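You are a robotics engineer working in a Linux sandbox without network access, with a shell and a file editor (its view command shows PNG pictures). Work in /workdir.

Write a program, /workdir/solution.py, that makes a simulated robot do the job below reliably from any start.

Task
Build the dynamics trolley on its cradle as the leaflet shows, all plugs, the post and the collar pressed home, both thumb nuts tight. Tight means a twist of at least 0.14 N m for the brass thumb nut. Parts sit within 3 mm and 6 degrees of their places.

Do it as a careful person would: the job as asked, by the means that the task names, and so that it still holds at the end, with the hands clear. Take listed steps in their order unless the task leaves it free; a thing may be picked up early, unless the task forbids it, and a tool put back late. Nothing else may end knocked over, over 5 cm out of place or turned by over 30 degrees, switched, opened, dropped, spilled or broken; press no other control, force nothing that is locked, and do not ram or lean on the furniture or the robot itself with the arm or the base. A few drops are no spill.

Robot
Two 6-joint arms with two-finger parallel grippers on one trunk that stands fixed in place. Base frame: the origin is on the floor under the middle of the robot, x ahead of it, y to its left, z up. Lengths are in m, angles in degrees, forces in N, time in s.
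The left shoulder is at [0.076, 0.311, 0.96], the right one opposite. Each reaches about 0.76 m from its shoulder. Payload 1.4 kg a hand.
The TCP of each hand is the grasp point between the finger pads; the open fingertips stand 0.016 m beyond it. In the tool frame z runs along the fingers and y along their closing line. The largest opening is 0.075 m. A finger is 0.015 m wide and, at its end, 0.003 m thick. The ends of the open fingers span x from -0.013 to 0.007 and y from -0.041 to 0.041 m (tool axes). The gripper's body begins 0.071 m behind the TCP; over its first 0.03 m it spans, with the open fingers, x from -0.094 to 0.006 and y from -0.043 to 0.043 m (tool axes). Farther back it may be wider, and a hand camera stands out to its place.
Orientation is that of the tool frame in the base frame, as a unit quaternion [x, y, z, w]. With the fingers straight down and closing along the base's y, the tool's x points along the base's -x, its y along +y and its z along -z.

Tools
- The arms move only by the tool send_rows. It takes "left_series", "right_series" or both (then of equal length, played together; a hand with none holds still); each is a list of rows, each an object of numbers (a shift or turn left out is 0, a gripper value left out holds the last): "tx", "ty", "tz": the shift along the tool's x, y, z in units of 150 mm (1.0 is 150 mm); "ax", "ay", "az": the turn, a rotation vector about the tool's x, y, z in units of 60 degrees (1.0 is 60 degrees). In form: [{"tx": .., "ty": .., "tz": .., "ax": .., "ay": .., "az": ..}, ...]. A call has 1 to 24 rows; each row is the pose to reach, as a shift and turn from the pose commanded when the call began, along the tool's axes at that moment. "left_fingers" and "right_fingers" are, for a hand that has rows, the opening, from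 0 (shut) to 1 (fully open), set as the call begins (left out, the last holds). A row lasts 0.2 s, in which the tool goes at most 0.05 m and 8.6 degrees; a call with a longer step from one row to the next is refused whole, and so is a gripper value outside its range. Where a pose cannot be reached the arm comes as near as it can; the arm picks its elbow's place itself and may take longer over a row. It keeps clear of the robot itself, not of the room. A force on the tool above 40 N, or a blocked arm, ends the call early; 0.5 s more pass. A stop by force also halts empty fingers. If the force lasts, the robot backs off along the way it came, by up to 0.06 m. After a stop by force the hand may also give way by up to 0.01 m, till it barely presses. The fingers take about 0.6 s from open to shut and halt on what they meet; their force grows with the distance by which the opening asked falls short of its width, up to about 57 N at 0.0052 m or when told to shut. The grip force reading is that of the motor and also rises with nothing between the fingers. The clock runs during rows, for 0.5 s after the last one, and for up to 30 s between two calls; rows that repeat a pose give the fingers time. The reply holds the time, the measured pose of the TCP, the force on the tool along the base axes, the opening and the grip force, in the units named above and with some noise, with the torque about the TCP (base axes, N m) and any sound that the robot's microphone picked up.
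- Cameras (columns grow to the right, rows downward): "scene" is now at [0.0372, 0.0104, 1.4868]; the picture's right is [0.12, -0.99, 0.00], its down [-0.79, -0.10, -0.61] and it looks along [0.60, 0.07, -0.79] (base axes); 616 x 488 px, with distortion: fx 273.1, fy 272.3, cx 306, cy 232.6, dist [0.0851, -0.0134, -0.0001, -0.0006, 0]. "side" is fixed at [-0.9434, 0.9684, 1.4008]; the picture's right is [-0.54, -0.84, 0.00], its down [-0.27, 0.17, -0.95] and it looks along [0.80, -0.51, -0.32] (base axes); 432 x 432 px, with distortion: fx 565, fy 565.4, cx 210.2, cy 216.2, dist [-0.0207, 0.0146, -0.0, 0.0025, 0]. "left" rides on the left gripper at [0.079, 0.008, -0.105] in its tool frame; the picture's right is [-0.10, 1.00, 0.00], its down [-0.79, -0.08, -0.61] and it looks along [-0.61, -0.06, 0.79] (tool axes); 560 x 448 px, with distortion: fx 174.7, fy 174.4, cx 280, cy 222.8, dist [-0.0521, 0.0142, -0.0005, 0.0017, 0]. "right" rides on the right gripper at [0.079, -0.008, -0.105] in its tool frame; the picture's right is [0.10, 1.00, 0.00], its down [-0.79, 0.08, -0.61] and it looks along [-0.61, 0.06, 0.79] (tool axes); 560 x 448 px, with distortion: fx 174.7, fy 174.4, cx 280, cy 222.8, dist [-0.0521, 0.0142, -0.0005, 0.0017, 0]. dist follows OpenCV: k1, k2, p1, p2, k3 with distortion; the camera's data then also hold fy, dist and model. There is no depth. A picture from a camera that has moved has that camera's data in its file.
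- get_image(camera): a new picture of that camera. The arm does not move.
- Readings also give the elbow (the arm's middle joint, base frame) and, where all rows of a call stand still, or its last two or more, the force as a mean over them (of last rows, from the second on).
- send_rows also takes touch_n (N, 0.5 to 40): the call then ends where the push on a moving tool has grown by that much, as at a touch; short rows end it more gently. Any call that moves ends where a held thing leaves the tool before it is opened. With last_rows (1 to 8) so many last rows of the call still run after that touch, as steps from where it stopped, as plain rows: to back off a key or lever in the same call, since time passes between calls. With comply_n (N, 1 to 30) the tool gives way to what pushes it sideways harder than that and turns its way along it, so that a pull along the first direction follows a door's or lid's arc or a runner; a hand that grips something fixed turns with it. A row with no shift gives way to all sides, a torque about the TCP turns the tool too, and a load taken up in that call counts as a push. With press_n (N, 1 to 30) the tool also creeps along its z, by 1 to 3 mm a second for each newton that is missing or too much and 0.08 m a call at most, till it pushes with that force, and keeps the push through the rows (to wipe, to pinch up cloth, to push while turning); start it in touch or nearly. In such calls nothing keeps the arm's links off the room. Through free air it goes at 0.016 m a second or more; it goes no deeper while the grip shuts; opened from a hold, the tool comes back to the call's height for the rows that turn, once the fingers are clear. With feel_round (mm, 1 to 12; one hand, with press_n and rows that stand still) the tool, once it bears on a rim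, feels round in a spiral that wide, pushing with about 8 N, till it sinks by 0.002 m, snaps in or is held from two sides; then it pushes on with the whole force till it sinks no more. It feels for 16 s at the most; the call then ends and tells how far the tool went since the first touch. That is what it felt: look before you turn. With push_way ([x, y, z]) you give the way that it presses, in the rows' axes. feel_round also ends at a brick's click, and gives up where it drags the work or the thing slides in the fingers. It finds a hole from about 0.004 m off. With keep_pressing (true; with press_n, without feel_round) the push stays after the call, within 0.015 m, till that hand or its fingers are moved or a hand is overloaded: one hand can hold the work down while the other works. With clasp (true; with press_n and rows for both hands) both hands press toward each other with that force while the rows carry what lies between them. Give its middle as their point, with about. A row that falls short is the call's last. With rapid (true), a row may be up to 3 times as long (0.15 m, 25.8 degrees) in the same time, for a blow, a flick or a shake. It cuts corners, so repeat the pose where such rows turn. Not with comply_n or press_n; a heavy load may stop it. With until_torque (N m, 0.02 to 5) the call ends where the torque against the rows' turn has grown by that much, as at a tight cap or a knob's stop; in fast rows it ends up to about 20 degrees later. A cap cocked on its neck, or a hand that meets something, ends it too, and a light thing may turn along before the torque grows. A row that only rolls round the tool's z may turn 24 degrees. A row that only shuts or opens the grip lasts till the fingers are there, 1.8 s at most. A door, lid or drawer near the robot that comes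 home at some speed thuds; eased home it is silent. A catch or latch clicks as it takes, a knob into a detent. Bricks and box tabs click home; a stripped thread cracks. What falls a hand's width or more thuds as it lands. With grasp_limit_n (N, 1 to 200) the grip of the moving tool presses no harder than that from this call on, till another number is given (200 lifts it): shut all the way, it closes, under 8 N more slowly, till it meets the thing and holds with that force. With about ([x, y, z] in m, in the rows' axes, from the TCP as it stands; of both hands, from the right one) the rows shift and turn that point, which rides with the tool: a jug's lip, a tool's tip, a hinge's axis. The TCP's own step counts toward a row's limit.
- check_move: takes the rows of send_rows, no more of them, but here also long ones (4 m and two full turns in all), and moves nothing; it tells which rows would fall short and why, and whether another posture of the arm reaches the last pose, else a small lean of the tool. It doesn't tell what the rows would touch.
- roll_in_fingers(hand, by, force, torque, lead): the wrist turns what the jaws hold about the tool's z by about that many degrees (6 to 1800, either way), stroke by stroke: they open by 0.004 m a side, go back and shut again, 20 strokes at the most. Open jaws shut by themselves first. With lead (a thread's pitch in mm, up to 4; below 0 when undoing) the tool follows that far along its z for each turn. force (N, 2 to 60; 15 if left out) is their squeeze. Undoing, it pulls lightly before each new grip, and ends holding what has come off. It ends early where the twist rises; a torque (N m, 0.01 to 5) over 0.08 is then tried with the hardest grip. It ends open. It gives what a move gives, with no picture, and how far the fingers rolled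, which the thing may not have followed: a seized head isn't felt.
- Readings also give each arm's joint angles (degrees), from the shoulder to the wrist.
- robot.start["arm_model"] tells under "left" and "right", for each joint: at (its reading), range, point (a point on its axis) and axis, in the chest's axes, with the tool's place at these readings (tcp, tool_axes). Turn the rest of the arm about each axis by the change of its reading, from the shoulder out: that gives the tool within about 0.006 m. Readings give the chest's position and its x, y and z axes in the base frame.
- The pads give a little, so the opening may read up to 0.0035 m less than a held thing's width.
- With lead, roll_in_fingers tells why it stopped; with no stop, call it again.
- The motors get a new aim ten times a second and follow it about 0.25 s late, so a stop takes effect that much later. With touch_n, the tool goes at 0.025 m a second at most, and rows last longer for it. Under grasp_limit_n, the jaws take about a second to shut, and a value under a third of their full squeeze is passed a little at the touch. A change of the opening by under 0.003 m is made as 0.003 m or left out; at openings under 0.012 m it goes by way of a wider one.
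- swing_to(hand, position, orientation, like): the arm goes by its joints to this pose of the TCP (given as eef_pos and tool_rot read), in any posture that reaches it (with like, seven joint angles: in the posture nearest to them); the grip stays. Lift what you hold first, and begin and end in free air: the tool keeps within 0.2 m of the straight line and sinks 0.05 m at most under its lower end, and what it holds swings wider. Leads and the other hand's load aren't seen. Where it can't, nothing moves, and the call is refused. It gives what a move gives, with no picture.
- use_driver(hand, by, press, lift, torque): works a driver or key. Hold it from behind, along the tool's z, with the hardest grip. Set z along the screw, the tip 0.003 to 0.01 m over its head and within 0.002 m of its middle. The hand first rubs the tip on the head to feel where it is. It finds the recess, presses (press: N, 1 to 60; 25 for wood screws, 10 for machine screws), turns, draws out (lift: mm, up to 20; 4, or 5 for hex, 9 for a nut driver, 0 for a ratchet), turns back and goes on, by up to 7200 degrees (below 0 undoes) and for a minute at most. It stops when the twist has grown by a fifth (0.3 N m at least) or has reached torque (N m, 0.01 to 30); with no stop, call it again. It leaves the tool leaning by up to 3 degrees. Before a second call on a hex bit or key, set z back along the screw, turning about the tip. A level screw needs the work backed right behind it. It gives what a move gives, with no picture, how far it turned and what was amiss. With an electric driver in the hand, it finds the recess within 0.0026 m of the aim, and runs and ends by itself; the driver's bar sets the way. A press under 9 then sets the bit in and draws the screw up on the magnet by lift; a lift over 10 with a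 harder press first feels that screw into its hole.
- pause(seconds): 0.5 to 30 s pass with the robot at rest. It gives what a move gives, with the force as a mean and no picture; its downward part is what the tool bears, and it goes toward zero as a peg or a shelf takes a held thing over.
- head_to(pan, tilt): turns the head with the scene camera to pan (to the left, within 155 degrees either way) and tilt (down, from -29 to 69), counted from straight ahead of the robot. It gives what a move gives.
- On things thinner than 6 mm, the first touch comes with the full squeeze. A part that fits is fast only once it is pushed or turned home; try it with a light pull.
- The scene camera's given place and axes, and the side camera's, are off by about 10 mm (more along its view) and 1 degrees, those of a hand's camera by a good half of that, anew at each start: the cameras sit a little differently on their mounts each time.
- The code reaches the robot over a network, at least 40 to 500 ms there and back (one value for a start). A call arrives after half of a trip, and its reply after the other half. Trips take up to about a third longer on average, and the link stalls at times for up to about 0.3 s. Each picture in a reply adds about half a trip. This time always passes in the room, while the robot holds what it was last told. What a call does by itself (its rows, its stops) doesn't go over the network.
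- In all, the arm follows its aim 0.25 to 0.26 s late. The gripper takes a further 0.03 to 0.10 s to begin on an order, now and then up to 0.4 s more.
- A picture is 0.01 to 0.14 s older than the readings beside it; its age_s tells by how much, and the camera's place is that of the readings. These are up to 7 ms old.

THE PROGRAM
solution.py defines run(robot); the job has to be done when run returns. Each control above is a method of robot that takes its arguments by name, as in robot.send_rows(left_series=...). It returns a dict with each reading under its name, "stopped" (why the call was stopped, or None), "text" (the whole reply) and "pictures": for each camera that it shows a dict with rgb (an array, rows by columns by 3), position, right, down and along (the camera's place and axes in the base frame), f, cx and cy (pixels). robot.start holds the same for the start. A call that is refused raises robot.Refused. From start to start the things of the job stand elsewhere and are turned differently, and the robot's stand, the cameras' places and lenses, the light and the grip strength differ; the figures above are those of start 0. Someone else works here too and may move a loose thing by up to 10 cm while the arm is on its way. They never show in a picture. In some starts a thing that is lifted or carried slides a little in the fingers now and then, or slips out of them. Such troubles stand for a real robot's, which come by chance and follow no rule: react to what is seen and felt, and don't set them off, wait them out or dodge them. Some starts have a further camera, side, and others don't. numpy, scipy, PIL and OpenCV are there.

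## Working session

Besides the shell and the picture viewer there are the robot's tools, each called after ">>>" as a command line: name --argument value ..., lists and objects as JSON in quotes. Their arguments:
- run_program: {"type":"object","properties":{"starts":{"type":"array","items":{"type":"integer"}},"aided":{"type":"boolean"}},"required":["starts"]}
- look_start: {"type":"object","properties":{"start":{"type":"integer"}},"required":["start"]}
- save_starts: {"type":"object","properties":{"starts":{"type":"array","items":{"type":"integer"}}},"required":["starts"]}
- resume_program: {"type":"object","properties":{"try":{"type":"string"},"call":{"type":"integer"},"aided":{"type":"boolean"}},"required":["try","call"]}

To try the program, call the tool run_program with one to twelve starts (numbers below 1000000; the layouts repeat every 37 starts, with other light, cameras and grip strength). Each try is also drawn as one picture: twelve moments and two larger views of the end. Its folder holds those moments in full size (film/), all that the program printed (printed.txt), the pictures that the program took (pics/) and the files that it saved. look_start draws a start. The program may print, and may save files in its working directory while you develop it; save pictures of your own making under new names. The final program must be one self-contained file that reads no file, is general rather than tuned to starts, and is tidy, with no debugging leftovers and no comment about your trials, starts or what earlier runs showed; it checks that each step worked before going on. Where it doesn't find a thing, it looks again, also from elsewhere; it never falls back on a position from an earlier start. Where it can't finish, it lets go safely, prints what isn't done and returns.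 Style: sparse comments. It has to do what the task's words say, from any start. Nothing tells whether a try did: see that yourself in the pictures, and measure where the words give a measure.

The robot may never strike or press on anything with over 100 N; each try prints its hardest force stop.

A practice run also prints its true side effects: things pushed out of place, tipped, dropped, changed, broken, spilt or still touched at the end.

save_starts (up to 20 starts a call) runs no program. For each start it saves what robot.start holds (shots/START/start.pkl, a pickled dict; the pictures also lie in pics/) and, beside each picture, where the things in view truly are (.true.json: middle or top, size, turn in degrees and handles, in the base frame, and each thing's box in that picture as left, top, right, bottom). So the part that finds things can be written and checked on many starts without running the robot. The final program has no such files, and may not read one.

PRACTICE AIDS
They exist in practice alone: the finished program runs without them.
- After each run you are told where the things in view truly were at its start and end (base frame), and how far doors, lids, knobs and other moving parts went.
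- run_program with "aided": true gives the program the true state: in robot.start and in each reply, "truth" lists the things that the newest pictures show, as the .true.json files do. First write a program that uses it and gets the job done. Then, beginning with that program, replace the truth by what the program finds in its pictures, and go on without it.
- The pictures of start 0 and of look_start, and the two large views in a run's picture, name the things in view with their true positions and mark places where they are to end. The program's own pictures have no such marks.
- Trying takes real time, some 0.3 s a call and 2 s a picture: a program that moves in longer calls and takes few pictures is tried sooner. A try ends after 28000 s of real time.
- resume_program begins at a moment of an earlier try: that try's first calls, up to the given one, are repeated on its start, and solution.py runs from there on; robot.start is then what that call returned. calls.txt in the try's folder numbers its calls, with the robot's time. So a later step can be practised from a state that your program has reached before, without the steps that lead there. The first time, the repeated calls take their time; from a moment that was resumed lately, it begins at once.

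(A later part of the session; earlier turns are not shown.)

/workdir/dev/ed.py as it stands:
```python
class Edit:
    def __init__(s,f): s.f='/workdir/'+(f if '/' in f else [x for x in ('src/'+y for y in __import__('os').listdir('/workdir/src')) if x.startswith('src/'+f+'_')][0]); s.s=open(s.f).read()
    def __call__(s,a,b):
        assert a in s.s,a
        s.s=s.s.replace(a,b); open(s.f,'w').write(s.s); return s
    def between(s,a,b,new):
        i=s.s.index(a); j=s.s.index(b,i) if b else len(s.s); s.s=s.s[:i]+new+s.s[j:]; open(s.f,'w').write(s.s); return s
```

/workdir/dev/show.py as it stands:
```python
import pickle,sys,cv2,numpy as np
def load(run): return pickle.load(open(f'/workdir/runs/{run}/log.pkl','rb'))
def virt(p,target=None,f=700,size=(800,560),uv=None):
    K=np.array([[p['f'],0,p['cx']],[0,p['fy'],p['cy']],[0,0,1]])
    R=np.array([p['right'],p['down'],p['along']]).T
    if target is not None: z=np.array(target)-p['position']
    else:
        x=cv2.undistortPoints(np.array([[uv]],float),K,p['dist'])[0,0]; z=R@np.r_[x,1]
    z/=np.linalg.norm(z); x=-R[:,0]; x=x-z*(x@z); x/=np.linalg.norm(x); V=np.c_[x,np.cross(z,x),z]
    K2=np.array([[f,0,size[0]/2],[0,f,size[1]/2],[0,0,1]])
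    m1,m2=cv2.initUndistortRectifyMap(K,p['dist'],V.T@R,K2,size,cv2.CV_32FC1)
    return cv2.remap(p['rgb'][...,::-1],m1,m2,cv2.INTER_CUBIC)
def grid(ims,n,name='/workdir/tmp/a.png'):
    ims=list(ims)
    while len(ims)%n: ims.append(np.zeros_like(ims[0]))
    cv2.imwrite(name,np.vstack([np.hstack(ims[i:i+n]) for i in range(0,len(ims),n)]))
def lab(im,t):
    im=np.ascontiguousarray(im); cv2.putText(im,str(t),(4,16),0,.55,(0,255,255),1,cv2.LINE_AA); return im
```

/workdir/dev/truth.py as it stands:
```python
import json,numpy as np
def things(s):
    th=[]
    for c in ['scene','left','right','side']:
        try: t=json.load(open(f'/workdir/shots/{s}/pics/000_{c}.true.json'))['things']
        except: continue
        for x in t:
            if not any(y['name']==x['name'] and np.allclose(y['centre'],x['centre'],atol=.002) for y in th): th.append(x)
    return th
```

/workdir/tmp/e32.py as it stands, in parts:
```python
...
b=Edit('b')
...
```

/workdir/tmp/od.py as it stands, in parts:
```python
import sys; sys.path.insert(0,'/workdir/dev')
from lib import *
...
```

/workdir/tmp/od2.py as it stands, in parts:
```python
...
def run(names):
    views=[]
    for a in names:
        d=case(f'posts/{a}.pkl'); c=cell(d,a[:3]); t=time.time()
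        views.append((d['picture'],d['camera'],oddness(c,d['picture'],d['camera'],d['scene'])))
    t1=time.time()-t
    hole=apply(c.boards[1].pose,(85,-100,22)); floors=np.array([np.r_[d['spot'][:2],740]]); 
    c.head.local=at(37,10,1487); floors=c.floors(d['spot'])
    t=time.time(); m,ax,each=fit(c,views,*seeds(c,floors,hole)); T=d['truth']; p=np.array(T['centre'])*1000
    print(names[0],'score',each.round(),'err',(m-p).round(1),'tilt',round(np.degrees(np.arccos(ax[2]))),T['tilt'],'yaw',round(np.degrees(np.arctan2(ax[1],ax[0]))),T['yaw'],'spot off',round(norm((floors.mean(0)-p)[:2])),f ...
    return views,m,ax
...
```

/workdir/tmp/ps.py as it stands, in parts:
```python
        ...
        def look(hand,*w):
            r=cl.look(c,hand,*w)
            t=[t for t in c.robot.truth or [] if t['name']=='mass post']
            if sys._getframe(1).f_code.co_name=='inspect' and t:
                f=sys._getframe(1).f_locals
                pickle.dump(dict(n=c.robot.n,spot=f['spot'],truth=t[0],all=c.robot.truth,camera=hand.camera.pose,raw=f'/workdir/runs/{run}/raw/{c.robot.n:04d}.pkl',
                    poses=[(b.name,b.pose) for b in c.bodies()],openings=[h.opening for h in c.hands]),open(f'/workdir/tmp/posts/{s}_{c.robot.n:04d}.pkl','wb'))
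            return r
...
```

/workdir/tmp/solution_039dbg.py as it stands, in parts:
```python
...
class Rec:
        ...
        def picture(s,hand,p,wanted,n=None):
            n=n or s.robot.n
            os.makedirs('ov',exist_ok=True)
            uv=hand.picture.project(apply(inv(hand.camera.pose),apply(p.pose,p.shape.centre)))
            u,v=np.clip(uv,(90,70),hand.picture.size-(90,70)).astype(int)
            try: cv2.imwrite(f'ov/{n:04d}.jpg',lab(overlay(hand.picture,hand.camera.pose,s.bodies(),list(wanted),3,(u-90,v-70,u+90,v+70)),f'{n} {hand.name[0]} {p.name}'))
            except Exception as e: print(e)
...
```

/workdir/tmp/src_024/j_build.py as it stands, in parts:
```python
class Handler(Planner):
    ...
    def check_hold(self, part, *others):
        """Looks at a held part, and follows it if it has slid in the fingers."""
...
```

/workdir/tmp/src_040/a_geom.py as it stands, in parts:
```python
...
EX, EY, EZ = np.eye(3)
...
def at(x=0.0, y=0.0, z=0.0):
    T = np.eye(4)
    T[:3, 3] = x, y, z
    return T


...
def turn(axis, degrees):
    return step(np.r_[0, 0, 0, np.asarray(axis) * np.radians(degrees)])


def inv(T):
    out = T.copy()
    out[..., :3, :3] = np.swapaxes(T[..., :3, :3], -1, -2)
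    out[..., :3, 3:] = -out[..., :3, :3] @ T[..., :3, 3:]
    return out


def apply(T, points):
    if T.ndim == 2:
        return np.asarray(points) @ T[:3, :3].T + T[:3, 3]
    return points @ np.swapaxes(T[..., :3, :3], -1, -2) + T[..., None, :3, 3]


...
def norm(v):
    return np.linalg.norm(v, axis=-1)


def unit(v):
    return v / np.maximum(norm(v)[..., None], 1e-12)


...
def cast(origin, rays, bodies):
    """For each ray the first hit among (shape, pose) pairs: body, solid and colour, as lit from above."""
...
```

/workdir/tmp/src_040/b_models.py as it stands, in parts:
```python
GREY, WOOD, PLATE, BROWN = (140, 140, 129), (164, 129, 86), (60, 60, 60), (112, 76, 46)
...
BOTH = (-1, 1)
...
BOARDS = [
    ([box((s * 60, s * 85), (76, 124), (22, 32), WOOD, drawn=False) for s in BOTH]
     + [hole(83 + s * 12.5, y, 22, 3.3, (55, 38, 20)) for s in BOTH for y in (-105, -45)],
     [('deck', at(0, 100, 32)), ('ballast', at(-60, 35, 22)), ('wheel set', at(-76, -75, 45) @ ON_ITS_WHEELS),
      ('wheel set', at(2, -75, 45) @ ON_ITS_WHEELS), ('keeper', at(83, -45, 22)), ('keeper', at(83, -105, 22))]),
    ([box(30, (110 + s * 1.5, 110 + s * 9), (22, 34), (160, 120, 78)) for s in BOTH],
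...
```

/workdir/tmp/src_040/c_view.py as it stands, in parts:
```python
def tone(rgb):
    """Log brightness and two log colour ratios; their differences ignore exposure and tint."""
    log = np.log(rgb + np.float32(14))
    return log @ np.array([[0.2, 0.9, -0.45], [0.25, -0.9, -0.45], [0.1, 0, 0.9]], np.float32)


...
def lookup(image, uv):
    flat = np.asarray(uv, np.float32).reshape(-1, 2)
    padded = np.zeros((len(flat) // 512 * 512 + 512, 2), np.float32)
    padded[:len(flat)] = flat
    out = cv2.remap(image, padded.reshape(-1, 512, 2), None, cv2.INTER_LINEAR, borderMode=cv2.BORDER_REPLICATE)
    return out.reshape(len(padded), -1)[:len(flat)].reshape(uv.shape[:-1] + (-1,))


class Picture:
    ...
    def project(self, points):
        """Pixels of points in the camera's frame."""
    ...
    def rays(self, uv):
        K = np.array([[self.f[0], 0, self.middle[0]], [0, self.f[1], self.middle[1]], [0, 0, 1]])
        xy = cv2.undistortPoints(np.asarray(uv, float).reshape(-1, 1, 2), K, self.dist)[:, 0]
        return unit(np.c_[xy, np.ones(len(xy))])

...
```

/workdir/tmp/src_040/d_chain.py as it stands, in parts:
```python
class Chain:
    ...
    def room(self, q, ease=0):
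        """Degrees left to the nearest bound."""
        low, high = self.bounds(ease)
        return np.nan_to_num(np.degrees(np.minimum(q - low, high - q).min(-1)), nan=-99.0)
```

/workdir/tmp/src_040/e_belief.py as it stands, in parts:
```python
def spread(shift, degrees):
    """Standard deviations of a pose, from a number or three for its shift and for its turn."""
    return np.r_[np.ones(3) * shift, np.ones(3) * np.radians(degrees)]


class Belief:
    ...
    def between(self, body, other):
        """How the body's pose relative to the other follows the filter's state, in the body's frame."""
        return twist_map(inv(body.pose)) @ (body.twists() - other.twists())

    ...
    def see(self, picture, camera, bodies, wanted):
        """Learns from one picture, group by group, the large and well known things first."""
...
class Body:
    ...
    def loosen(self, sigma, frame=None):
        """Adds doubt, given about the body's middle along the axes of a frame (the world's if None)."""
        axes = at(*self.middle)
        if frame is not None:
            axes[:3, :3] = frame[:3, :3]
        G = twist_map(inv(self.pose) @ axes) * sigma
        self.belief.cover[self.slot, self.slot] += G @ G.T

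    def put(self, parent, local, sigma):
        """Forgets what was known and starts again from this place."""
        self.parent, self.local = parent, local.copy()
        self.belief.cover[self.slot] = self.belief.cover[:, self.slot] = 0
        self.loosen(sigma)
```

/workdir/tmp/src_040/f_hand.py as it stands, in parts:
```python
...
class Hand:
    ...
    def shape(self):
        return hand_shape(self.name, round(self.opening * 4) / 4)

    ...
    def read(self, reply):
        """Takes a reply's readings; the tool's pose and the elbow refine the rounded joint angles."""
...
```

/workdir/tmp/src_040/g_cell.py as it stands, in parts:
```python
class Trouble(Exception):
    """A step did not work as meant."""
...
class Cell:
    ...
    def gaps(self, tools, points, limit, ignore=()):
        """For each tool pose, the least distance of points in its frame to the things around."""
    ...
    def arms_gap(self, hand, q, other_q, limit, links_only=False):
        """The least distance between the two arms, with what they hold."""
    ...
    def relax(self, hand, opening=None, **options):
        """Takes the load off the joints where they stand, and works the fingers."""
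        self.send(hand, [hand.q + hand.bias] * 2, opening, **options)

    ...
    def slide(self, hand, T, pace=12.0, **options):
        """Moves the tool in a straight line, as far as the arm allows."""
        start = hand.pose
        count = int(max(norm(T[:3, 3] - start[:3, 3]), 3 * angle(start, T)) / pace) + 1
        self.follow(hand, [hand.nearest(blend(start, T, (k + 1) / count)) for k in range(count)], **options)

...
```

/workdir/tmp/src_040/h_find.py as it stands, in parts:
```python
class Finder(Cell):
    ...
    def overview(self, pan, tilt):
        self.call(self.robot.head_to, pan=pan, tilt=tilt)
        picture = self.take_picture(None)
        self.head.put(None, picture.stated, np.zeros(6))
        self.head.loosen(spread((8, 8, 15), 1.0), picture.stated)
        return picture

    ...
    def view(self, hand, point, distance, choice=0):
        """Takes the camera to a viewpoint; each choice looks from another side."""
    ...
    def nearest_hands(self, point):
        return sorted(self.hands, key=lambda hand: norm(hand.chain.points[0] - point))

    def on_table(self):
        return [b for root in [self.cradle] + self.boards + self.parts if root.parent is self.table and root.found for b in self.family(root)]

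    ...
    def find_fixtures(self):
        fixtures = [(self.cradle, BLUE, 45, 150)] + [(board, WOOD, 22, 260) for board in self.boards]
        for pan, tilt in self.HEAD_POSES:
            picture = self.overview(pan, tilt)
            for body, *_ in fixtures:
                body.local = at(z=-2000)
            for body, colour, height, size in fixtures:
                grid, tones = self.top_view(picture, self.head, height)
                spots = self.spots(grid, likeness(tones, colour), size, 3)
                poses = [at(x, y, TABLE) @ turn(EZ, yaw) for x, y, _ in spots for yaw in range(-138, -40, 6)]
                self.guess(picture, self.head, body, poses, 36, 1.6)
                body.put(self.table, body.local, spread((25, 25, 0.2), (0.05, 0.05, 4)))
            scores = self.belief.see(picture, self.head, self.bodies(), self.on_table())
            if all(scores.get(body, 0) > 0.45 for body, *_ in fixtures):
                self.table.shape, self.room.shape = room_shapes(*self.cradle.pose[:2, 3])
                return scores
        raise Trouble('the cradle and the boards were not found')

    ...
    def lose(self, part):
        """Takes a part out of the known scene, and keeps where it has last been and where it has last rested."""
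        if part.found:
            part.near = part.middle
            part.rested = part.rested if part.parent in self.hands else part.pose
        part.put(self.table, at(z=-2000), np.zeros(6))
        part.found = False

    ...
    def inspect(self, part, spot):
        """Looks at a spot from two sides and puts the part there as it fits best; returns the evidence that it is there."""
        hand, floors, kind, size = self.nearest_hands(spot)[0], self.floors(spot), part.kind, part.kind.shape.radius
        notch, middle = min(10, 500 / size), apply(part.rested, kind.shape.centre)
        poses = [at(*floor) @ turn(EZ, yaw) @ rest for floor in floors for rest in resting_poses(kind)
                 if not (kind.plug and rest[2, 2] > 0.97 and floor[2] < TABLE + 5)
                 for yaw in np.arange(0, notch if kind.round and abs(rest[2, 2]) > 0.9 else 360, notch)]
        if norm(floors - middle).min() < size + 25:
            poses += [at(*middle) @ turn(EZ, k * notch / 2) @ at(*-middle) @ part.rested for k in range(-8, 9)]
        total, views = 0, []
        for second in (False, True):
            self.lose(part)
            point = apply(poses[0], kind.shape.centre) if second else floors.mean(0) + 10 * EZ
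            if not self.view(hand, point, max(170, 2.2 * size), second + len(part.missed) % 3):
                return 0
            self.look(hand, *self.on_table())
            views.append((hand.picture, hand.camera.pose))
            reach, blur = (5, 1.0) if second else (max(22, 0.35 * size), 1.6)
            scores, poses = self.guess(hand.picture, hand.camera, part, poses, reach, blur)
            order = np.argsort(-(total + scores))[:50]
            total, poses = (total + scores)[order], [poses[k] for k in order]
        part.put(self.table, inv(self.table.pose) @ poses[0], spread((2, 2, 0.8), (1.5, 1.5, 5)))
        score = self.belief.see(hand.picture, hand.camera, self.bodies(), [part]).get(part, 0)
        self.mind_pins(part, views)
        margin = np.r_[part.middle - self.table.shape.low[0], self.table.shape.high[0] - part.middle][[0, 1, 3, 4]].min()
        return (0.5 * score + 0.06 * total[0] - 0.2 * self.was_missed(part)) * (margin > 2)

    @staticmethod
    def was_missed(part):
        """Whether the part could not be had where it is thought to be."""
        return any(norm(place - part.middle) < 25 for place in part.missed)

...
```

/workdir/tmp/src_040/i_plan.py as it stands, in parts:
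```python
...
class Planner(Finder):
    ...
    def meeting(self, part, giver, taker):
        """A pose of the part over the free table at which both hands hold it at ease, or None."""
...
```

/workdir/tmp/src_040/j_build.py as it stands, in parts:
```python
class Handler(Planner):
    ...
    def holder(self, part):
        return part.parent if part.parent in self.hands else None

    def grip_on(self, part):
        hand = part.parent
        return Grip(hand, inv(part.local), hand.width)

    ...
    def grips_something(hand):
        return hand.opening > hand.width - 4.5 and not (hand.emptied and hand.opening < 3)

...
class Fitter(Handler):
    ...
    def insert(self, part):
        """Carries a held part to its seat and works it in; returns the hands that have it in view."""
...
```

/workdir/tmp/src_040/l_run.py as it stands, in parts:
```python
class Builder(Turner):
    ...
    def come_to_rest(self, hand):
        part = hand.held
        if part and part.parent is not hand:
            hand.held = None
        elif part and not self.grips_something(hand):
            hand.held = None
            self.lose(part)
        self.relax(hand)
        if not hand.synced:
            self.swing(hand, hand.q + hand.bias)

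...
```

```bash
cd /workdir/tmp; sed -i 's/np.arccos(ax\[2\])/np.arccos(min(ax[2],1))/' od2.py; export OMP_NUM_THREADS=1 OPENBLAS_NUM_THREADS=1; python3 od2.py all 2>&1 | tail -n +30 | awk '{$NF="";$(NF-1)="";print}'; python3 od2.py 261_0793 261_0795 261_0797 261_0799 261_0845 261_0847 261_0854 261_0857 >/dev/null
```

```text
261_0886 score [32. 72.] err [-69.6 272.5 46.5] tilt 0 90 yaw 0 -119.0 spot off 240  
261_0893 score [-71. 0.] err [-110.3 1273.7 24.5] tilt 0 90 yaw 0 -119.0 spot off 1227  
261_0898 score [138. 237.] err [-69.7 251.2 36.6] tilt 40 90 yaw -136 -119.0 spot off 337  
261_0902 score [74. 76.] err [-83.6 376.6 22.6] tilt 90 90 yaw 69 -119.0 spot off 387  
262_1040 score [488. 392.] err [-0.3 1.3 -1.4] tilt 90 90 yaw 25 -65.0 spot off 9  
264_2132 score [119. 62.] err [-1. 1.7 -0.1] tilt 0 0 yaw 0 142.0 spot off 30  
264_2159 score [94. 91.] err [-0.9 -0.4 -0. ] tilt 0 0 yaw 0 142.0 spot off 31  
264_2164 score [ 42. 102.] err [-1. 0.7 -0.7] tilt 16 0 yaw -91 142.0 spot off 49  
264_2190 score [ 83. 200.] err [-0. 2.1 -0.1] tilt 8 0 yaw -112 142.0 spot off 27  
264_2217 score [106. 97.] err [-1.8 -0.6 0.1] tilt 0 0 yaw 0 142.0 spot off 27  
264_2221 score [111. 110.] err [-1.7 1.8 0.1] tilt 0 0 yaw 0 142.0 spot off 50  
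264_2232 score [97. 78.] err [-1.1 0.2 0.1] tilt 0 0 yaw 0 142.0 spot off 27  
265_1196 score [164. 128.] err [-3.2 -0.5 -1.5] tilt 0 0 yaw 0 -180.0 spot off 30  
265_1217 score [-4. 47.] err [-16.4 -34.7 20.5] tilt 0 90 yaw 0 158.0 spot off 55  
265_1222 score [230. 234.] err [-1.1 -4.3 -3.4] tilt 90 90 yaw 50 158.0 spot off 75  
265_1226 score [0. 0.] err [421.4 390.1 -1.5] tilt 0 90 yaw 0 158.0 spot off 574  
265_1230 score [45. 16.] err [-172. -5.1 -1.5] tilt 0 90 yaw 0 158.0 spot off 176  
265_1239 score [470. 312.] err [-3.8 0.4 -3.4] tilt 90 90 yaw 68 158.0 spot off 15  
265_1249 score [367. 326.] err [-3.7 -1.2 -3.4] tilt 90 90 yaw 68 158.0 spot off 64  
265_1255 score [308. 396.] err [-3.3 0.7 -3.4] tilt 90 90 yaw 67 158.0 spot off 2  
265_1259 score [185. 185.] err [-145.1 115.4 -25.4] tilt 90 90 yaw 121 158.0 spot off 180  
265_1265 score [151. 428.] err [-3.4 0.7 -3.4] tilt 90 90 yaw 68 158.0 spot off 50  
265_1272 score [347. 416.] err [-3.7 -0.2 -3.4] tilt 90 90 yaw 67 158.0 spot off 18  
265_1277 score [0. 0.] err [418.4 396.1 -1.5] tilt 0 90 yaw 0 158.0 spot off 574  
265_1286 score [274. 414.] err [-3.4 0.9 -3.4] tilt 90 90 yaw 67 158.0 spot off 19  
265_1293 score [334. 335.] err [-3.6 0.7 -4.4] tilt 90 90 yaw 68 158.0 spot off 18  
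265_1302 score [472. 227.] err [-2.6 -1.1 -4.4] tilt 90 90 yaw 68 158.0 spot off 67  
265_1306 score [510. 466.] err [-3.3 -0.8 -4.4] tilt 90 90 yaw 68 158.0 spot off 7  
267_0893 score [168. 225.] err [-2.5 1.8 -1.4] tilt 90 90 yaw -2 87.0 spot off 27  
268_0984 score [ 77. 148.] err [ 4.7 0.7 -0.5] tilt 0 0 yaw 0 -175.0 spot off 40  
268_0988 score [6. 0.] err [ -86.7 -212.2 -21.5] tilt 0 0 yaw 0 -175.0 spot off 252  
268_0992 score [-0. -0.] err [ -51.2 -334.8 -21.5] tilt 0 0 yaw 0 -175.0 spot off 278  
268_0999 score [95. 5.] err [4.7 0.5 0.5] tilt 0 0 yaw 0 -175.0 spot off 14  
268_1024 score [-44. -51.] err [ 426.6 -100.1 785.5] tilt 0 90 yaw 0 -105.0 spot off 468  
268_1028 score [-18. -9.] err [423.5 -20.3 785.5] tilt 0 90 yaw 0 -105.0 spot off 376  
268_1033 score [0. 0.] err [ 393.9 -108.2 771.8] tilt 40 90 yaw -16 -105.0 spot off 781  
268_1038 score [0. 0.] err [376.2 -97.1 769.3] tilt 32 90 yaw 119 -105.0 spot off 908  
268_1047 score [-2. 0.] err [ 264.6 -369.4 763.5] tilt 0 90 yaw 0 -105.0 spot off 450  
268_1055 score [ 0. -65.] err [378.4 -93.7 781.5] tilt 8 90 yaw 157 -105.0 spot off 440  
268_1059 score [0. 0.] err [ 371.8 -440.9 785.5] tilt 0 90 yaw 0 -105.0 spot off 534  
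268_1067 score [0. 0.] err [691.2 444.1 785.5] tilt 0 90 yaw 0 -105.0 spot off 833  
268_1076 score [0. 0.] err [ 389.3 -106.9 769.4] tilt 32 90 yaw -16 -105.0 spot off 908  
268_1080 score [0. 0.] err [680.2 476.2 763.5] tilt 0 90 yaw 0 -105.0 spot off 825  
268_1086 score [0. 0.] err [ 381.7 -101.7 776.7] tilt 8 90 yaw 74 -105.0 spot off 878  
268_1090 score [0. 0.] err [ 384.1 -101.4 771.3] tilt 16 90 yaw 44 -105.0 spot off 831  
276_0870 score [132. 27.] err [ 3.2 0.1 -0.5] tilt 0 0 yaw 0 -176.0 spot off 17  
276_0893 score [46. -9.] err [ 11.3 -332.8 762.5] tilt 0 90 yaw 0 -48.0 spot off 302  
276_0898 score [-35. 73.] err [ -78.9 -326.4 762.5] tilt 0 90 yaw 0 -48.0 spot off 343  
276_0921 score [ 61. -21.] err [ -53.3 -314.1 784.5] tilt 0 90 yaw 0 -48.0 spot off 303  
276_0945 score [ -2. -23.] err [ -50.4 -257.8 783.5] tilt 0 90 yaw 0 -48.0 spot off 298  
276_0949 score [66. 32.] err [ -1.6 -337.4 762.5] tilt 0 90 yaw 0 -48.0 spot off 346  
276_0953 score [0. 0.] err [ -63.9 -281. 784.5] tilt 0 90 yaw 0 -48.0 spot off 263  
276_0957 score [-1. -1.] err [ -74.3 -276.5 784.5] tilt 0 90 yaw 0 -48.0 spot off 345  
276_0964 score [0. 0.] err [209.4 -60.6 783.5] tilt 0 90 yaw 0 -48.0 spot off 232  
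276_0968 score [-125. -165.] err [-109.9 -271.1 767.4] tilt 40 90 yaw 18 -48.0 spot off 323  
```

View /workdir/tmp/a.png

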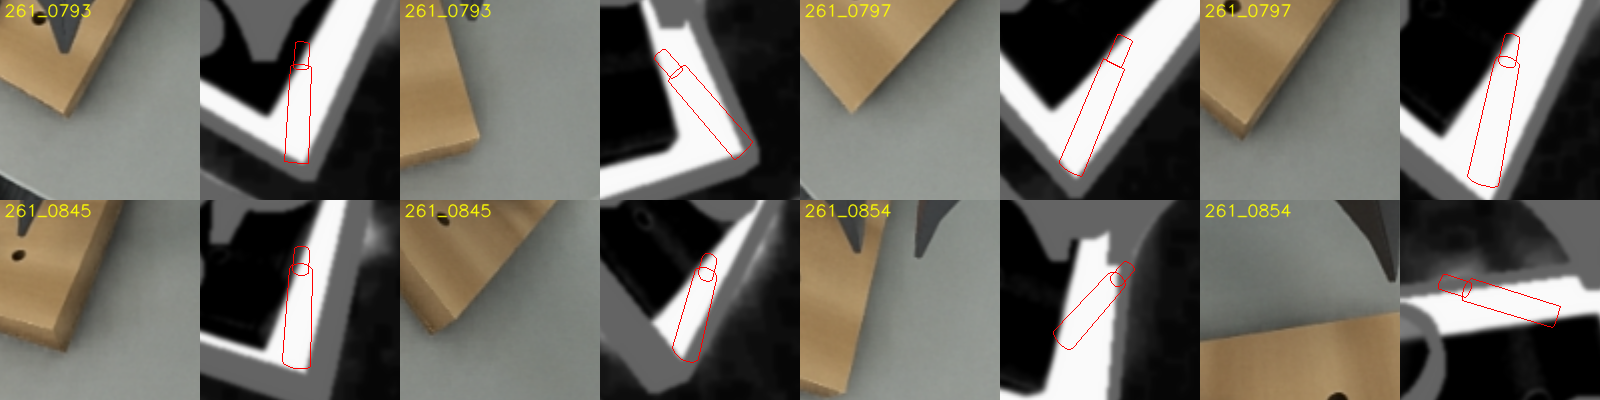

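```bash
cd /workdir; cat > tmp/e70.py <<'E'
import sys; sys.path.insert(0,'/workdir/dev')
from ed import Edit
c=Edit('c')
c.s+='''

class Cover:
    """Where something covers the large plain faces of the known scene: as greyness on wood, as streaks on the table."""

    def __init__(self, picture, camera, bodies, wanted):
        uv = np.stack(np.meshgrid(*(np.arange(0.5, size, 2) for size in picture.size)), -1)
        body, _, colour = cast(camera[:3, 3], picture.rays(uv) @ camera[:3, :3].T, bodies)
        faces = np.where(np.isin(body, wanted), np.round(colour[:, 0]) + 1000 * (body + 1), 0).reshape(uv.shape[:2])
        tones = picture.tones(0.7)
        odd = np.zeros(tones.shape[:2], np.float32)
        for face, first, count in zip(*np.unique(faces, return_index=True, return_counts=True)):
            plain = cv2.erode(cv2.resize(np.uint8(faces == face), picture.size.tolist()), np.ones((7, 7))) > 0
            if face and count > 400 and plain.sum() > 1500:
                off = (tones - np.median(tones[plain], 0)) * plain[..., None]
                way = (tone(np.array(GREY)) - tone(colour[first]))[1:]
                if norm(way) > 0.25:
                    share = off[..., 1:] @ way / (0.6 * way @ way)
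                else:
                    light = np.clip(128 + 300 * off[..., 0], 0, 255).astype(np.uint8)
                    share = cv2.morphologyEx(cv2.absdiff(light, cv2.medianBlur(light, 41)), cv2.MORPH_CLOSE, np.ones((7, 7))) / 36
                odd[plain] = np.clip(share[plain], 0, 1) - 0.4
        self.picture, self.camera = picture, camera
        self.layers = np.dstack([cv2.GaussianBlur(odd, (0, 0), 1), odd != 0, picture.tones(0.5)[..., :2]])

    def by_post(self, middles, axes, fine):
        """How well posts with these middles and axes explain it, about in square mm."""
        sights = unit(middles - self.camera[:3, 3])
        facing, side = np.minimum(np.abs((sights * axes).sum(1)), 1), unit(np.cross(axes, sights))
        frames = np.stack([side, np.cross(side, axes), axes], 1)

        def sample(*xyz):
            offsets = np.stack(np.broadcast_arrays(*xyz), -1)
            points = apply(inv(self.camera), middles[:, None] + offsets.reshape(-1, 3) @ frames)
            return lookup(self.layers, self.picture.project(points)).reshape(len(axes), *offsets.shape[:-1], -1)

        along = np.arange(-27.5, 28, 3 if fine else 9)[:, None]
        radii, around = np.where(along < -16.5, 3.8, 5.6), np.arange(6) * np.pi / 3
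        flank = sample(radii * (-0.7, 0, 0.7), 0, along)[..., 0].mean(2)
        if fine:
            inner, outer = (sample((radii + d) * BOTH, 0, along) for d in BOTH)
            flank += ((np.minimum(5 * norm((outer - inner)[..., 2:]), 1) - 0.4) * inner[..., 1] * outer[..., 1]).mean(2)
        # The foot of an upright post mirrors what it stands on. A shadow goes on past the ends of a lying one.
        flank = (flank * (1 - axes[:, 2:] * (0.5 - along.T / 59))).mean(1)
        beyond = sample((0, 0, 0, 0, -15, 15), 0, (-47, -39, 39, 47, 0, 0))[..., 0].mean(1) + 0.4
        top = sample(3.8 * np.cos(around), 3.8 * np.sin(around), 29.5)[..., 0].mean(1)
        return 600 * np.sqrt(1 - facing ** 2) * (flank - 1.2 * beyond * (axes[:, 2] < 0.1)) + 150 * facing * top
'''
open(c.f,'w').write(c.s)
h=Edit('h')
h('''        """Looks at a spot from two sides and puts the part there as it fits best; returns the evidence that it is there."""
        hand, floors, kind, size = self.nearest_hands(spot)[0], self.floors(spot), part.kind, part.kind.shape.radius
''','''        """Looks at a spot from several sides and puts the part there as it fits best; returns the evidence that it is there."""
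        evidence = (self.trace_post if part.name == 'post' else self.trace)(part, self.nearest_hands(spot)[0], self.floors(spot))
        margin = np.r_[part.middle - self.table.shape.low[0], self.table.shape.high[0] - part.middle][[0, 1, 3, 4]].min()
        return (evidence - 0.2 * self.was_missed(part)) * (margin > 2)

    def trace(self, part, hand, floors):
        kind, size = part.kind, part.kind.shape.radius
''')
h('''        margin = np.r_[part.middle - self.table.shape.low[0], self.table.shape.high[0] - part.middle][[0, 1, 3, 4]].min()
        return (0.5 * score + 0.06 * total[0] - 0.2 * self.was_missed(part)) * (margin > 2)
''','''        return 0.5 * score + 0.06 * total[0]

    def post_guesses(self, post, floors):
        """Middles and axes of the post as it may stand or lie thereabouts, or lean in one of its holes."""
        heights = np.unique(np.r_[floors[:, 2], self.table.pose[2, 3] + np.array([0, 22])].round())
        feet = np.array([(*floors.mean(0)[:2] + d, z) for d in itertools.product(range(-80, 81, 4), repeat=2) for z in heights])
        feet = feet[np.abs(self.gaps(np.eye(4), feet[:, None] + 2 * EZ, 4) - 2) < 1.1]
        ways = [(29.5, EZ)] + [(5.6, turn(EZ, yaw)[:3, 0]) for yaw in range(0, 180, 12)]
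        guesses = [(feet + height * EZ, np.tile(axis, (len(feet), 1))) for height, axis in ways]
        axes = np.array([(turn(EZ, yaw) @ turn(EY, lean))[:3, 2] for lean in range(0, 41, 8) for yaw in range(0, 360, 15)])
        for mouth in (self.boards[1].pose @ dict(BOARDS[1][1])['post'], post.carrier.pose @ post.place):
            guesses += [(mouth[:3, 3] + out * axes, axes) for out in (16.5, 21.5, 26.5)]
        return map(np.vstack, zip(*guesses))

    def trace_post(self, post, hand, floors):
        """The shiny post has no sure edges, so it is fitted to what it covers in three views."""
        self.lose(post)
        random, bodies, covers, point = self.belief.random, self.bodies(), [], floors.mean(0) + 15 * EZ
        for choice in range(3):
            if not self.view(hand, point, 160, choice + len(post.missed) % 2):
                return 0
            self.look(hand, *self.on_table())
            wanted = [bodies.index(body) for body in self.things + [self.table]]
            covers.append(Cover(hand.picture, hand.camera.pose, [(b.shape, b.pose) for b in bodies], wanted))
            middles, axes = self.post_guesses(post, floors)
            for size in (0, 2.5, 1.4, 0.8):
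                if size:
                    middles, axes = np.repeat([middles, axes], 40, 1)
                    middles += random.normal(0, size, middles.shape) * (1, 1, 0)
                    axes = Rotation.from_rotvec(random.normal(0, size / 25, (len(axes), 1)) * EZ).apply(axes)
                    axes[(axes[:, 2] < 0.1) & (random.random(len(axes)) < 0.3)] *= -1
                each = np.array([cover.by_post(middles, axes, size > 0) for cover in covers])
                scores = each.mean(0) + np.sort(each, 0)[choice // 2]
                best = np.argsort(-scores)[:40]
                middles, axes = middles[best], axes[best]
            point = middles[0] if scores.max() > 100 and norm(middles[0] - point) < 130 else point
        pose = at(*middles[0]) @ turn(unit(np.cross(EZ, axes[0])), np.degrees(np.arccos(min(axes[0, 2], 1)))) @ at(z=-16.5)
        post.put(self.table, inv(self.table.pose) @ pose, spread((1, 1, 0.6), 1))
        return scores.max() / 300
''')
h('''            picture = self.overview(pan, tilt)
            self.belief.see(picture, self.head, self.bodies(), self.on_table())
            grid, like''','''            picture = self.overview(pan, tilt)
            for board in self.boards:
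                board.loosen(spread((12, 12, 0), (0, 0, 2)))
            self.belief.see(picture, self.head, self.bodies(), self.on_table())
            grid, like''')
l=Edit('l')
l('''        elif part and not self.grips_something(hand):
''','''        elif part and not self.grips_something(hand) and hand.opening > 1.5 and not hand.emptied:
            part.slid, hand.width = True, hand.opening
        elif part and not self.grips_something(hand):
''')
E
grep -n "emptied" src/*; grep -h "slipped out\|left the tool" runs/0[34]*/log.txt | cut -c1-220 | head -40
```

```text
src/f_hand.py:27:        self.held, self.width, self.emptied, self._cache = None, 0, False, (None, None)
src/g_cell.py:131:                hand.emptied = 'left the tool' in reply['stopped']
src/j_build.py:36:        hand.width, hand.emptied = width, False
src/j_build.py:46:        return hand.opening > hand.width - 4.5 and not (hand.emptied and hand.opening < 3)
src/j_build.py:112:        """Slides the emptied board over the table by the stand in its middle."""
src/j_build.py:176:            hand.emptied = True
#33 70s    TEXT stopped in row 6 (right hand): the held thing left the tool; the commanded pose is now the measured one [1.3 1.3 -1.8]
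#33 70s TROUBLE Trouble the right arm stopped: stopped in row 6 (right hand): the held thing left the tool; the commanded pose is now the measured one send129<follow145<slide160<ease_out108<draw92<<lambda>13
Card, attempt 1: the right arm stopped: stopped in row 6 (right hand): the held thing left the tool; the commanded pose is now the measured one.
#33 76s    TEXT stopped in row 5 (right hand): the held thing left the tool; the commanded pose is now the measured one [0.2 -0.1 -0.9]
#33 76s TROUBLE Trouble the right arm stopped: stopped in row 5 (right hand): the held thing left the tool; the commanded pose is now the measured one send129<follow145<slide160<ease_out108<draw92<<lambda>13
Card, attempt 1: the right arm stopped: stopped in row 5 (right hand): the held thing left the tool; the commanded pose is now the measured one.
#35 68s    TEXT stopped in row 8 (right hand): the held thing left the tool; the commanded pose is now the measured one [0.8 -0.9 -0.8]
#35 68s TROUBLE Trouble the right arm stopped: stopped in row 8 (right hand): the held thing left the tool; the commanded pose is now the measured one send129<follow145<slide160<ease_out108<draw92<<lambda>13
Card, attempt 1: the right arm stopped: stopped in row 8 (right hand): the held thing left the tool; the commanded pose is now the measured one.
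#45 81s    TEXT stopped in row 4 (right hand): the held thing left the tool; the commanded pose is now the measured one [-1.1 -0.8 -1.0]
#45 81s TROUBLE Trouble the right arm stopped: stopped in row 4 (right hand): the held thing left the tool; the commanded pose is now the measured one send129<follow145<slide160<ease_out108<draw92<<lambda>13
Card, attempt 2: the right arm stopped: stopped in row 4 (right hand): the held thing left the tool; the commanded pose is now the measured one.
#35 79s    TEXT stopped in row 6 (right hand): the held thing left the tool; the commanded pose is now the measured one [-0.4 -0.9 -0.1]
#35 79s TROUBLE Trouble the right arm stopped: stopped in row 6 (right hand): the held thing left the tool; the commanded pose is now the measured one send129<follow145<slide160<ease_out108<draw92<<lambda>13
Card, attempt 1: the right arm stopped: stopped in row 6 (right hand): the held thing left the tool; the commanded pose is now the measured one.
#563 813s    TEXT stopped in row 5 (right hand): the held thing left the tool; the commanded pose is now the measured one [-0.5 0.4 -0.8]
#563 813s TROUBLE Trouble the right arm stopped: stopped in row 5 (right hand): the held thing left the tool; the commanded pose is now the measured one send129<follow145<travel204<insert296<bring54<fit119
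Fitting the tow eye, attempt 1: the right arm stopped: stopped in row 5 (right hand): the held thing left the tool; the commanded pose is now the measured one.
#682 991s    TEXT heard: thud, thud, thud | stopped in row 22 (left hand): the held thing left the tool; the commanded pose is now the measured one [1.5 -0.1 -0.1]
#682 991s TROUBLE Trouble the left arm stopped: stopped in row 22 (left hand): the held thing left the tool; the commanded pose is now the measured one send129<follow145<travel204<set_down197<bring40<fit119
Fitting the tow eye, attempt 3: the left arm stopped: stopped in row 22 (left hand): the held thing left the tool; the commanded pose is now the measured one.
#122 236s    TEXT stopped in row 6 (left hand): the held thing left the tool; the commanded pose is now the measured one [3.2 1.9 0.9]
#122 236s TROUBLE Trouble the left arm stopped: stopped in row 6 (left hand): the held thing left the tool; the commanded pose is now the measured one send1064<follow1080<follow2685<travel1139<insert2047<bring2475<fit254
Fitting the ballast, attempt 1: the left arm stopped: stopped in row 6 (left hand): the held thing left the tool; the commanded pose is now the measured one.
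#356 646s    TEXT stopped in row 7 (right hand): the held thing left the tool; the commanded pose is now the measured one [0.5 0.3 -2.1]
#356 646s TROUBLE Trouble the right arm stopped: stopped in row 7 (right hand): the held thing left the tool; the commanded pose is now the measured one send1068<follow1084<follow2718<slide1099<grasp1826<pick_up2470<brin
Fitting the buffer, attempt 1: the right arm stopped: stopped in row 7 (right hand): the held thing left the tool; the commanded pose is now the measured one.
#917 1427s    TEXT stopped in row 4 (right hand): the held thing left the tool; the commanded pose is now the measured one [1.3 0.0 1.5]
#917 1427s TROUBLE Trouble the right arm stopped: stopped in row 4 (right hand): the held thing left the tool; the commanded pose is now the measured one send1073<follow1089<follow2742<tighten2447<<lambda>2605<act2746
Tightening the nut, attempt 1: the right arm stopped: stopped in row 4 (right hand): the held thing left the tool; the commanded pose is now the measured one.
#368 705s    TEXT stopped in row 7 (left hand): the held thing left the tool; the commanded pose is now the measured one [0.0 -0.1 -2.6]
#368 705s TROUBLE Trouble the left arm stopped: stopped in row 7 (left hand): the held thing left the tool; the commanded pose is now the measured one send1073<follow1089<follow2742<slide1104<grasp1848<pick_up2492<bring2
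Fitting the deck, attempt 1: the left arm stopped: stopped in row 7 (left hand): the held thing left the tool; the commanded pose is now the measured one.
#409 717s TROUBLE Trouble the tow eye slipped out study1971<hand_over2003<bring2578<fit2649<act2798
Fitting the tow eye, attempt 3: the tow eye slipped out.
```

```bash
cd /workdir; python3 - <<'E'
s=open('tmp/e70.py').read()
s=s[:s.index("l=Edit('l')")]+'''l=Edit('l')
l.between("    def come_to_rest","        if not hand.synced:","""    def come_to_rest(self, hand):
        with contextlib.suppress(Trouble):
            self.relax(hand)
        part = hand.held
        if part and part.parent is not hand:
            hand.held = None
        elif part and not self.grips_something(hand):
            if hand.opening > 1.5:
                # It still hangs by a pin or an edge.
                part.slid, hand.width, hand.emptied = True, hand.opening, False
            else:
                hand.held = None
                self.lose(part)
""")
j=Edit('j')
j("""    def advance(self""","""    def check_hold(self, part):
        if not self.grips_something(self.holder(part)):
            raise Trouble(f'the {part.name} slipped out')

    def advance(self""")
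j("""        if not self.grips_something(hand):
            raise Trouble(f'the {part.name} slipped out')
""","""        self.check_hold(part)
""")
j("""        self.slide(grip.hand, at(z=32) @ grip.hand.pose, 6, free=False)
""","""        self.slide(grip.hand, at(z=32) @ grip.hand.pose, 6, free=False)
        self.check_hold(part)
""")
j("""        pose = self.meeting(part, self.grip_on(part), grip)
        if pose is None:
""","""        for spare in (10, 3):
            pose = self.meeting(part, self.grip_on(part), grip, spare)
            if pose is not None:
                break
        else:
""")
j("""            rolls = kind.round and abs(rest[2, 2]) < 0.5
            costs = 0.3 * drop + tool[2, 2] + 3 * (rest is rests[-1]) + 2 * rolls - """,
"""            shaky = kind.round and (abs(rest[2, 2]) < 0.5) != (part.name == 'post')
            costs = 0.3 * drop + tool[2, 2] + 3 * (rest is rests[-1]) + 2 * shaky - """)
i=Edit('i')
i("def meeting(self, part, giver, taker):","def meeting(self, part, giver, taker, spare=10):")
i("np.flatnonzero(room > 10)","np.flatnonzero(room > spare)")
i("if room[k] > 10 and free >= 25 and self.arms_gap(giver.hand, *joints, 30, links_only=True) >= 20:","if room[k] > spare and free >= 15 + spare and self.arms_gap(giver.hand, *joints, 30, links_only=True) >= 10 + spare:")
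h("""        doubts = sum((part.parent is self.table, self.was_missed(part), part.kind.shows < 0))
""","""        doubts = sum((part.parent is self.table, self.was_missed(part), (part.kind.shows < 0) * (1 + (part.parent is not part.carrier))))
""")
'''
open('tmp/e70.py','w').write(s)
E
python3 tmp/e70.py && grep -n "def meeting\|def inspect\|def search\|def refind\|def set_down" -A8 dev/lib.py | head -60; cat dev/build.py; grep -n "post" runs/039_start235/log.txt | head -60 | cut -c1-200
```

```text
194:        def inspect(s,part,spot):
195-            r=super().inspect(part,spot); s.say('inspect',part.name,fmt(spot),f'{r:.2f}',six(unstep(part.pose))); return r
196-    Dev.__qualname__=Dev.__name__='Dev'; globals()['Dev']=Dev
197-    return Dev
198-def sheet(run,ns,cols=3):
199-    d=glob.glob(f'/workdir/runs/{run}*')[0]
200-    fs=[f for f in sorted(glob.glob(d+'/ov/*.jpg')) if int(f[-8:-4]) in ns]
201-    grid([cv2.imread(f) for f in fs],cols)
202-import contextlib
"""python3 dev/build.py [dbg]: joins src/*.py into solution.py; dbg adds the recorder and the log"""
import glob,sys,re
parts=[open(f).read().strip('\n') for f in sorted(glob.glob('/workdir/src/*.py'))]
text='\n\n\n'.join(parts)+'\n'
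if len(sys.argv)>1:
    lib=open('/workdir/dev/lib.py').read(); show=open('/workdir/dev/show.py').read()
    def cut(s,a,b): return s[s.index(a):s.index(b)]
    lab=re.search(r'def lab\(.*?(?=\ndef |\Z)',show,re.S).group(0)
    text+='\n\nimport sys,os,pickle,time,traceback\n'+lab+'\n'+cut(lib,'def overlay','def calls')+cut(lib,'def dump','def load')+cut(lib,'def fmt','def sheet')+'''
_run=run; Builder=talkative(Builder)
def run(robot):
    with open('log.txt','w') as f, contextlib.redirect_stdout(f):
        try: _run(Rec(robot))
        except Exception: traceback.print_exc(file=sys.stdout)
    print(''.join(l for l in open('log.txt') if not l.startswith('#'))[-1200:])
'''
    if sys.argv[1]=='drop': text+=open('/workdir/dev/drop.py').read()
open('/workdir/solution.py','w').write(text)
321:#1156 2130s PLAN post 1.0 [('r', 11, 10)] 1s
322:#1158 2136s   look r board 0.76 post 0.54
323:#1160 2139s   look r board 0.76 post 0.39
327:#1171 2154s   look r board 0.78 post 0.60
334:#1207 2215s ENTER post False [-3.0 1.3 34.2]1 T? F[-1 -0 12] lean 14
340:#1233 2250s ENTER post False [-2.0 1.7 34.1]1 T? F[-0 -0 13] lean 14
346:#1259 2284s ENTER post False [-2.1 3.0 33.7]1 T? F[-3 -1 11] lean 14
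352:#1287 2322s ENTER post False [9.8 6.3 31.1]4 T? F[0 -1 11] lean 16
359:#1318 2363s ENTER post False [15.7 9.1 16.5]5 T? F[2 1 13] lean 18
366:#1342 2394s ENTER post False [5.5 6.7 3.3]2 T? F[2 1 8] lean 16
372:#1354 2411s ENTER post False [-23.9 -8.1 -19.1]5 T? F[-1 -1 8] lean 8
378:#1366 2429s ENTER post False [-17.0 -5.1 -18.3]5 T? F[1 0 8] lean 9
385:#1381 2451s ENTER post False [-19.0 -6.7 -19.0]5 T? F[-2 -1 7] lean 9
391:#1397 2474s ENTER post False [-21.1 -10.1 -19.0]5 T? F[0 0 4] lean 9
397:#1412 2496s ENTER post False [-16.4 -2.6 -18.4]4 T? F[3 1 8] lean 9
402:#1421 2510s ENTER post False [-18.3 -6.4 -18.3]4 T? F[-1 -0 6] lean 9
404:#1423 2515s TROUBLE Trouble the post does not go in insert2108<bring2531<fit2597<act2746
405:Fitting the post, attempt 1: the post does not go in.
406:#1428 2523s PLAN post 0.2 [('r', 11, 10)] 0s
414:#1449 2552s ENTER post False [-18.7 -7.7 -15.0]3 T? F[-1 -1 5] lean 10
421:#1468 2578s ENTER post False [-14.3 -7.5 -14.1]3 T? F[2 2 7] lean 9
428:#1490 2608s ENTER post False [-17.2 -1.6 -14.1]4 T? F[-1 -1 6] lean 9
434:#1505 2630s ENTER post False [-15.6 -11.7 -15.4]4 T? F[0 0 6] lean 9
440:#1516 2647s ENTER post False [-14.7 -5.0 -8.4]3 T? F[0 -1 6] lean 12
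445:#1528 2664s ENTER post False [-7.7 -2.8 -8.1]3 T? F[1 0 9] lean 12
450:#1537 2677s ENTER post False [-10.8 -3.1 -8.2]2 T? F[1 2 8] lean 12
457:#1555 2702s ENTER post False [-9.0 -6.4 -8.4]2 T? F[3 1 8] lean 12
464:#1566 2718s ENTER post False [-8.4 -1.0 -0.2]1 T? F[2 1 10] lean 9
470:#1580 2737s ENTER post False [-4.9 -6.6 0.0]2 T? F[2 0 9] lean 9
477:#1597 2761s ENTER post False [-3.2 -5.2 -0.1]1 T? F[2 0 11] lean 10
484:#1613 2783s ENTER post False [-4.8 -1.5 -0.1]1 T? F[3 0 12] lean 9
486:#1615 2788s TROUBLE Trouble the post does not go in insert2108<bring2531<fit2597<act2746
487:Fitting the post, attempt 2: the post does not go in.
488:#1628 2823s   look r cradle 0.58 post 0.42
489:#1630 2827s   look r cradle 0.68 post 0.00
490:#1630 2827s   pins post kept
491:#1630 2827s PLAN post 1.2 [('r', 11, 19)] 1s
492:#1632 2833s   look r cradle 0.68 post 0.00
493:#1634 2836s   look r cradle 0.64 post 0.00
496:#1641 2847s TROUBLE Trouble the right fingers missed the post shut1802<close_on1825<close_on2783<grasp1842<pick_up2492<bring2523<fit2597<act2746
497:Fitting the post, attempt 3: the right fingers missed the post.
500:#1652 2871s   pins post kept
501:#1652 2871s inspect post [785.0 -149.0 758.0] 0.00 [796.6 -164.8 745.5][-58.6 -69.2 -20.8]
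504:#1656 2879s   pins post kept
505:#1656 2879s inspect post [776.0 -188.0 758.0] 0.00 [787.6 -203.8 745.5][-58.6 -69.2 -20.8]
508:#1660 2890s   pins post kept
509:#1660 2890s inspect post [803.0 -251.0 758.0] 0.00 [814.6 -266.8 745.5][-58.6 -69.2 -20.8]
512:#1671 2914s   pins post kept
513:#1671 2914s inspect post [257.0 694.0 758.0] 0.00 [290.3 710.0 745.8][-16.2 -89.6 26.2]
514:#1671 2914s TROUBLE Trouble the post was not found search1521<refind1536<bring2520<fit2597<act2746
515:Fitting the post, attempt 4: the post was not found.
518:#1680 2936s   pins post kept
519:#1680 2936s inspect post [785.0 -149.0 758.0] 0.00 [796.6 -164.8 745.5][-58.6 -69.2 -20.8]
522:#1684 2944s   pins post kept
523:#1684 2944s inspect post [776.0 -188.0 758.0] 0.00 [787.6 -203.8 745.5][-58.6 -69.2 -20.8]
526:#1688 2955s   pins post kept
527:#1688 2955s inspect post [254.0 694.0 758.0] 0.00 [292.1 710.0 745.9][-16.2 -89.6 26.2]
530:#1696 2980s   pins post kept
531:#1696 2980s inspect post [806.0 -254.0 758.0] 0.00 [817.6 -269.8 745.5][-58.6 -69.2 -20.8]
532:#1701 2990s TROUBLE Trouble the post was not found search1521<refind1536<bring2520<fit2597<act2746
```

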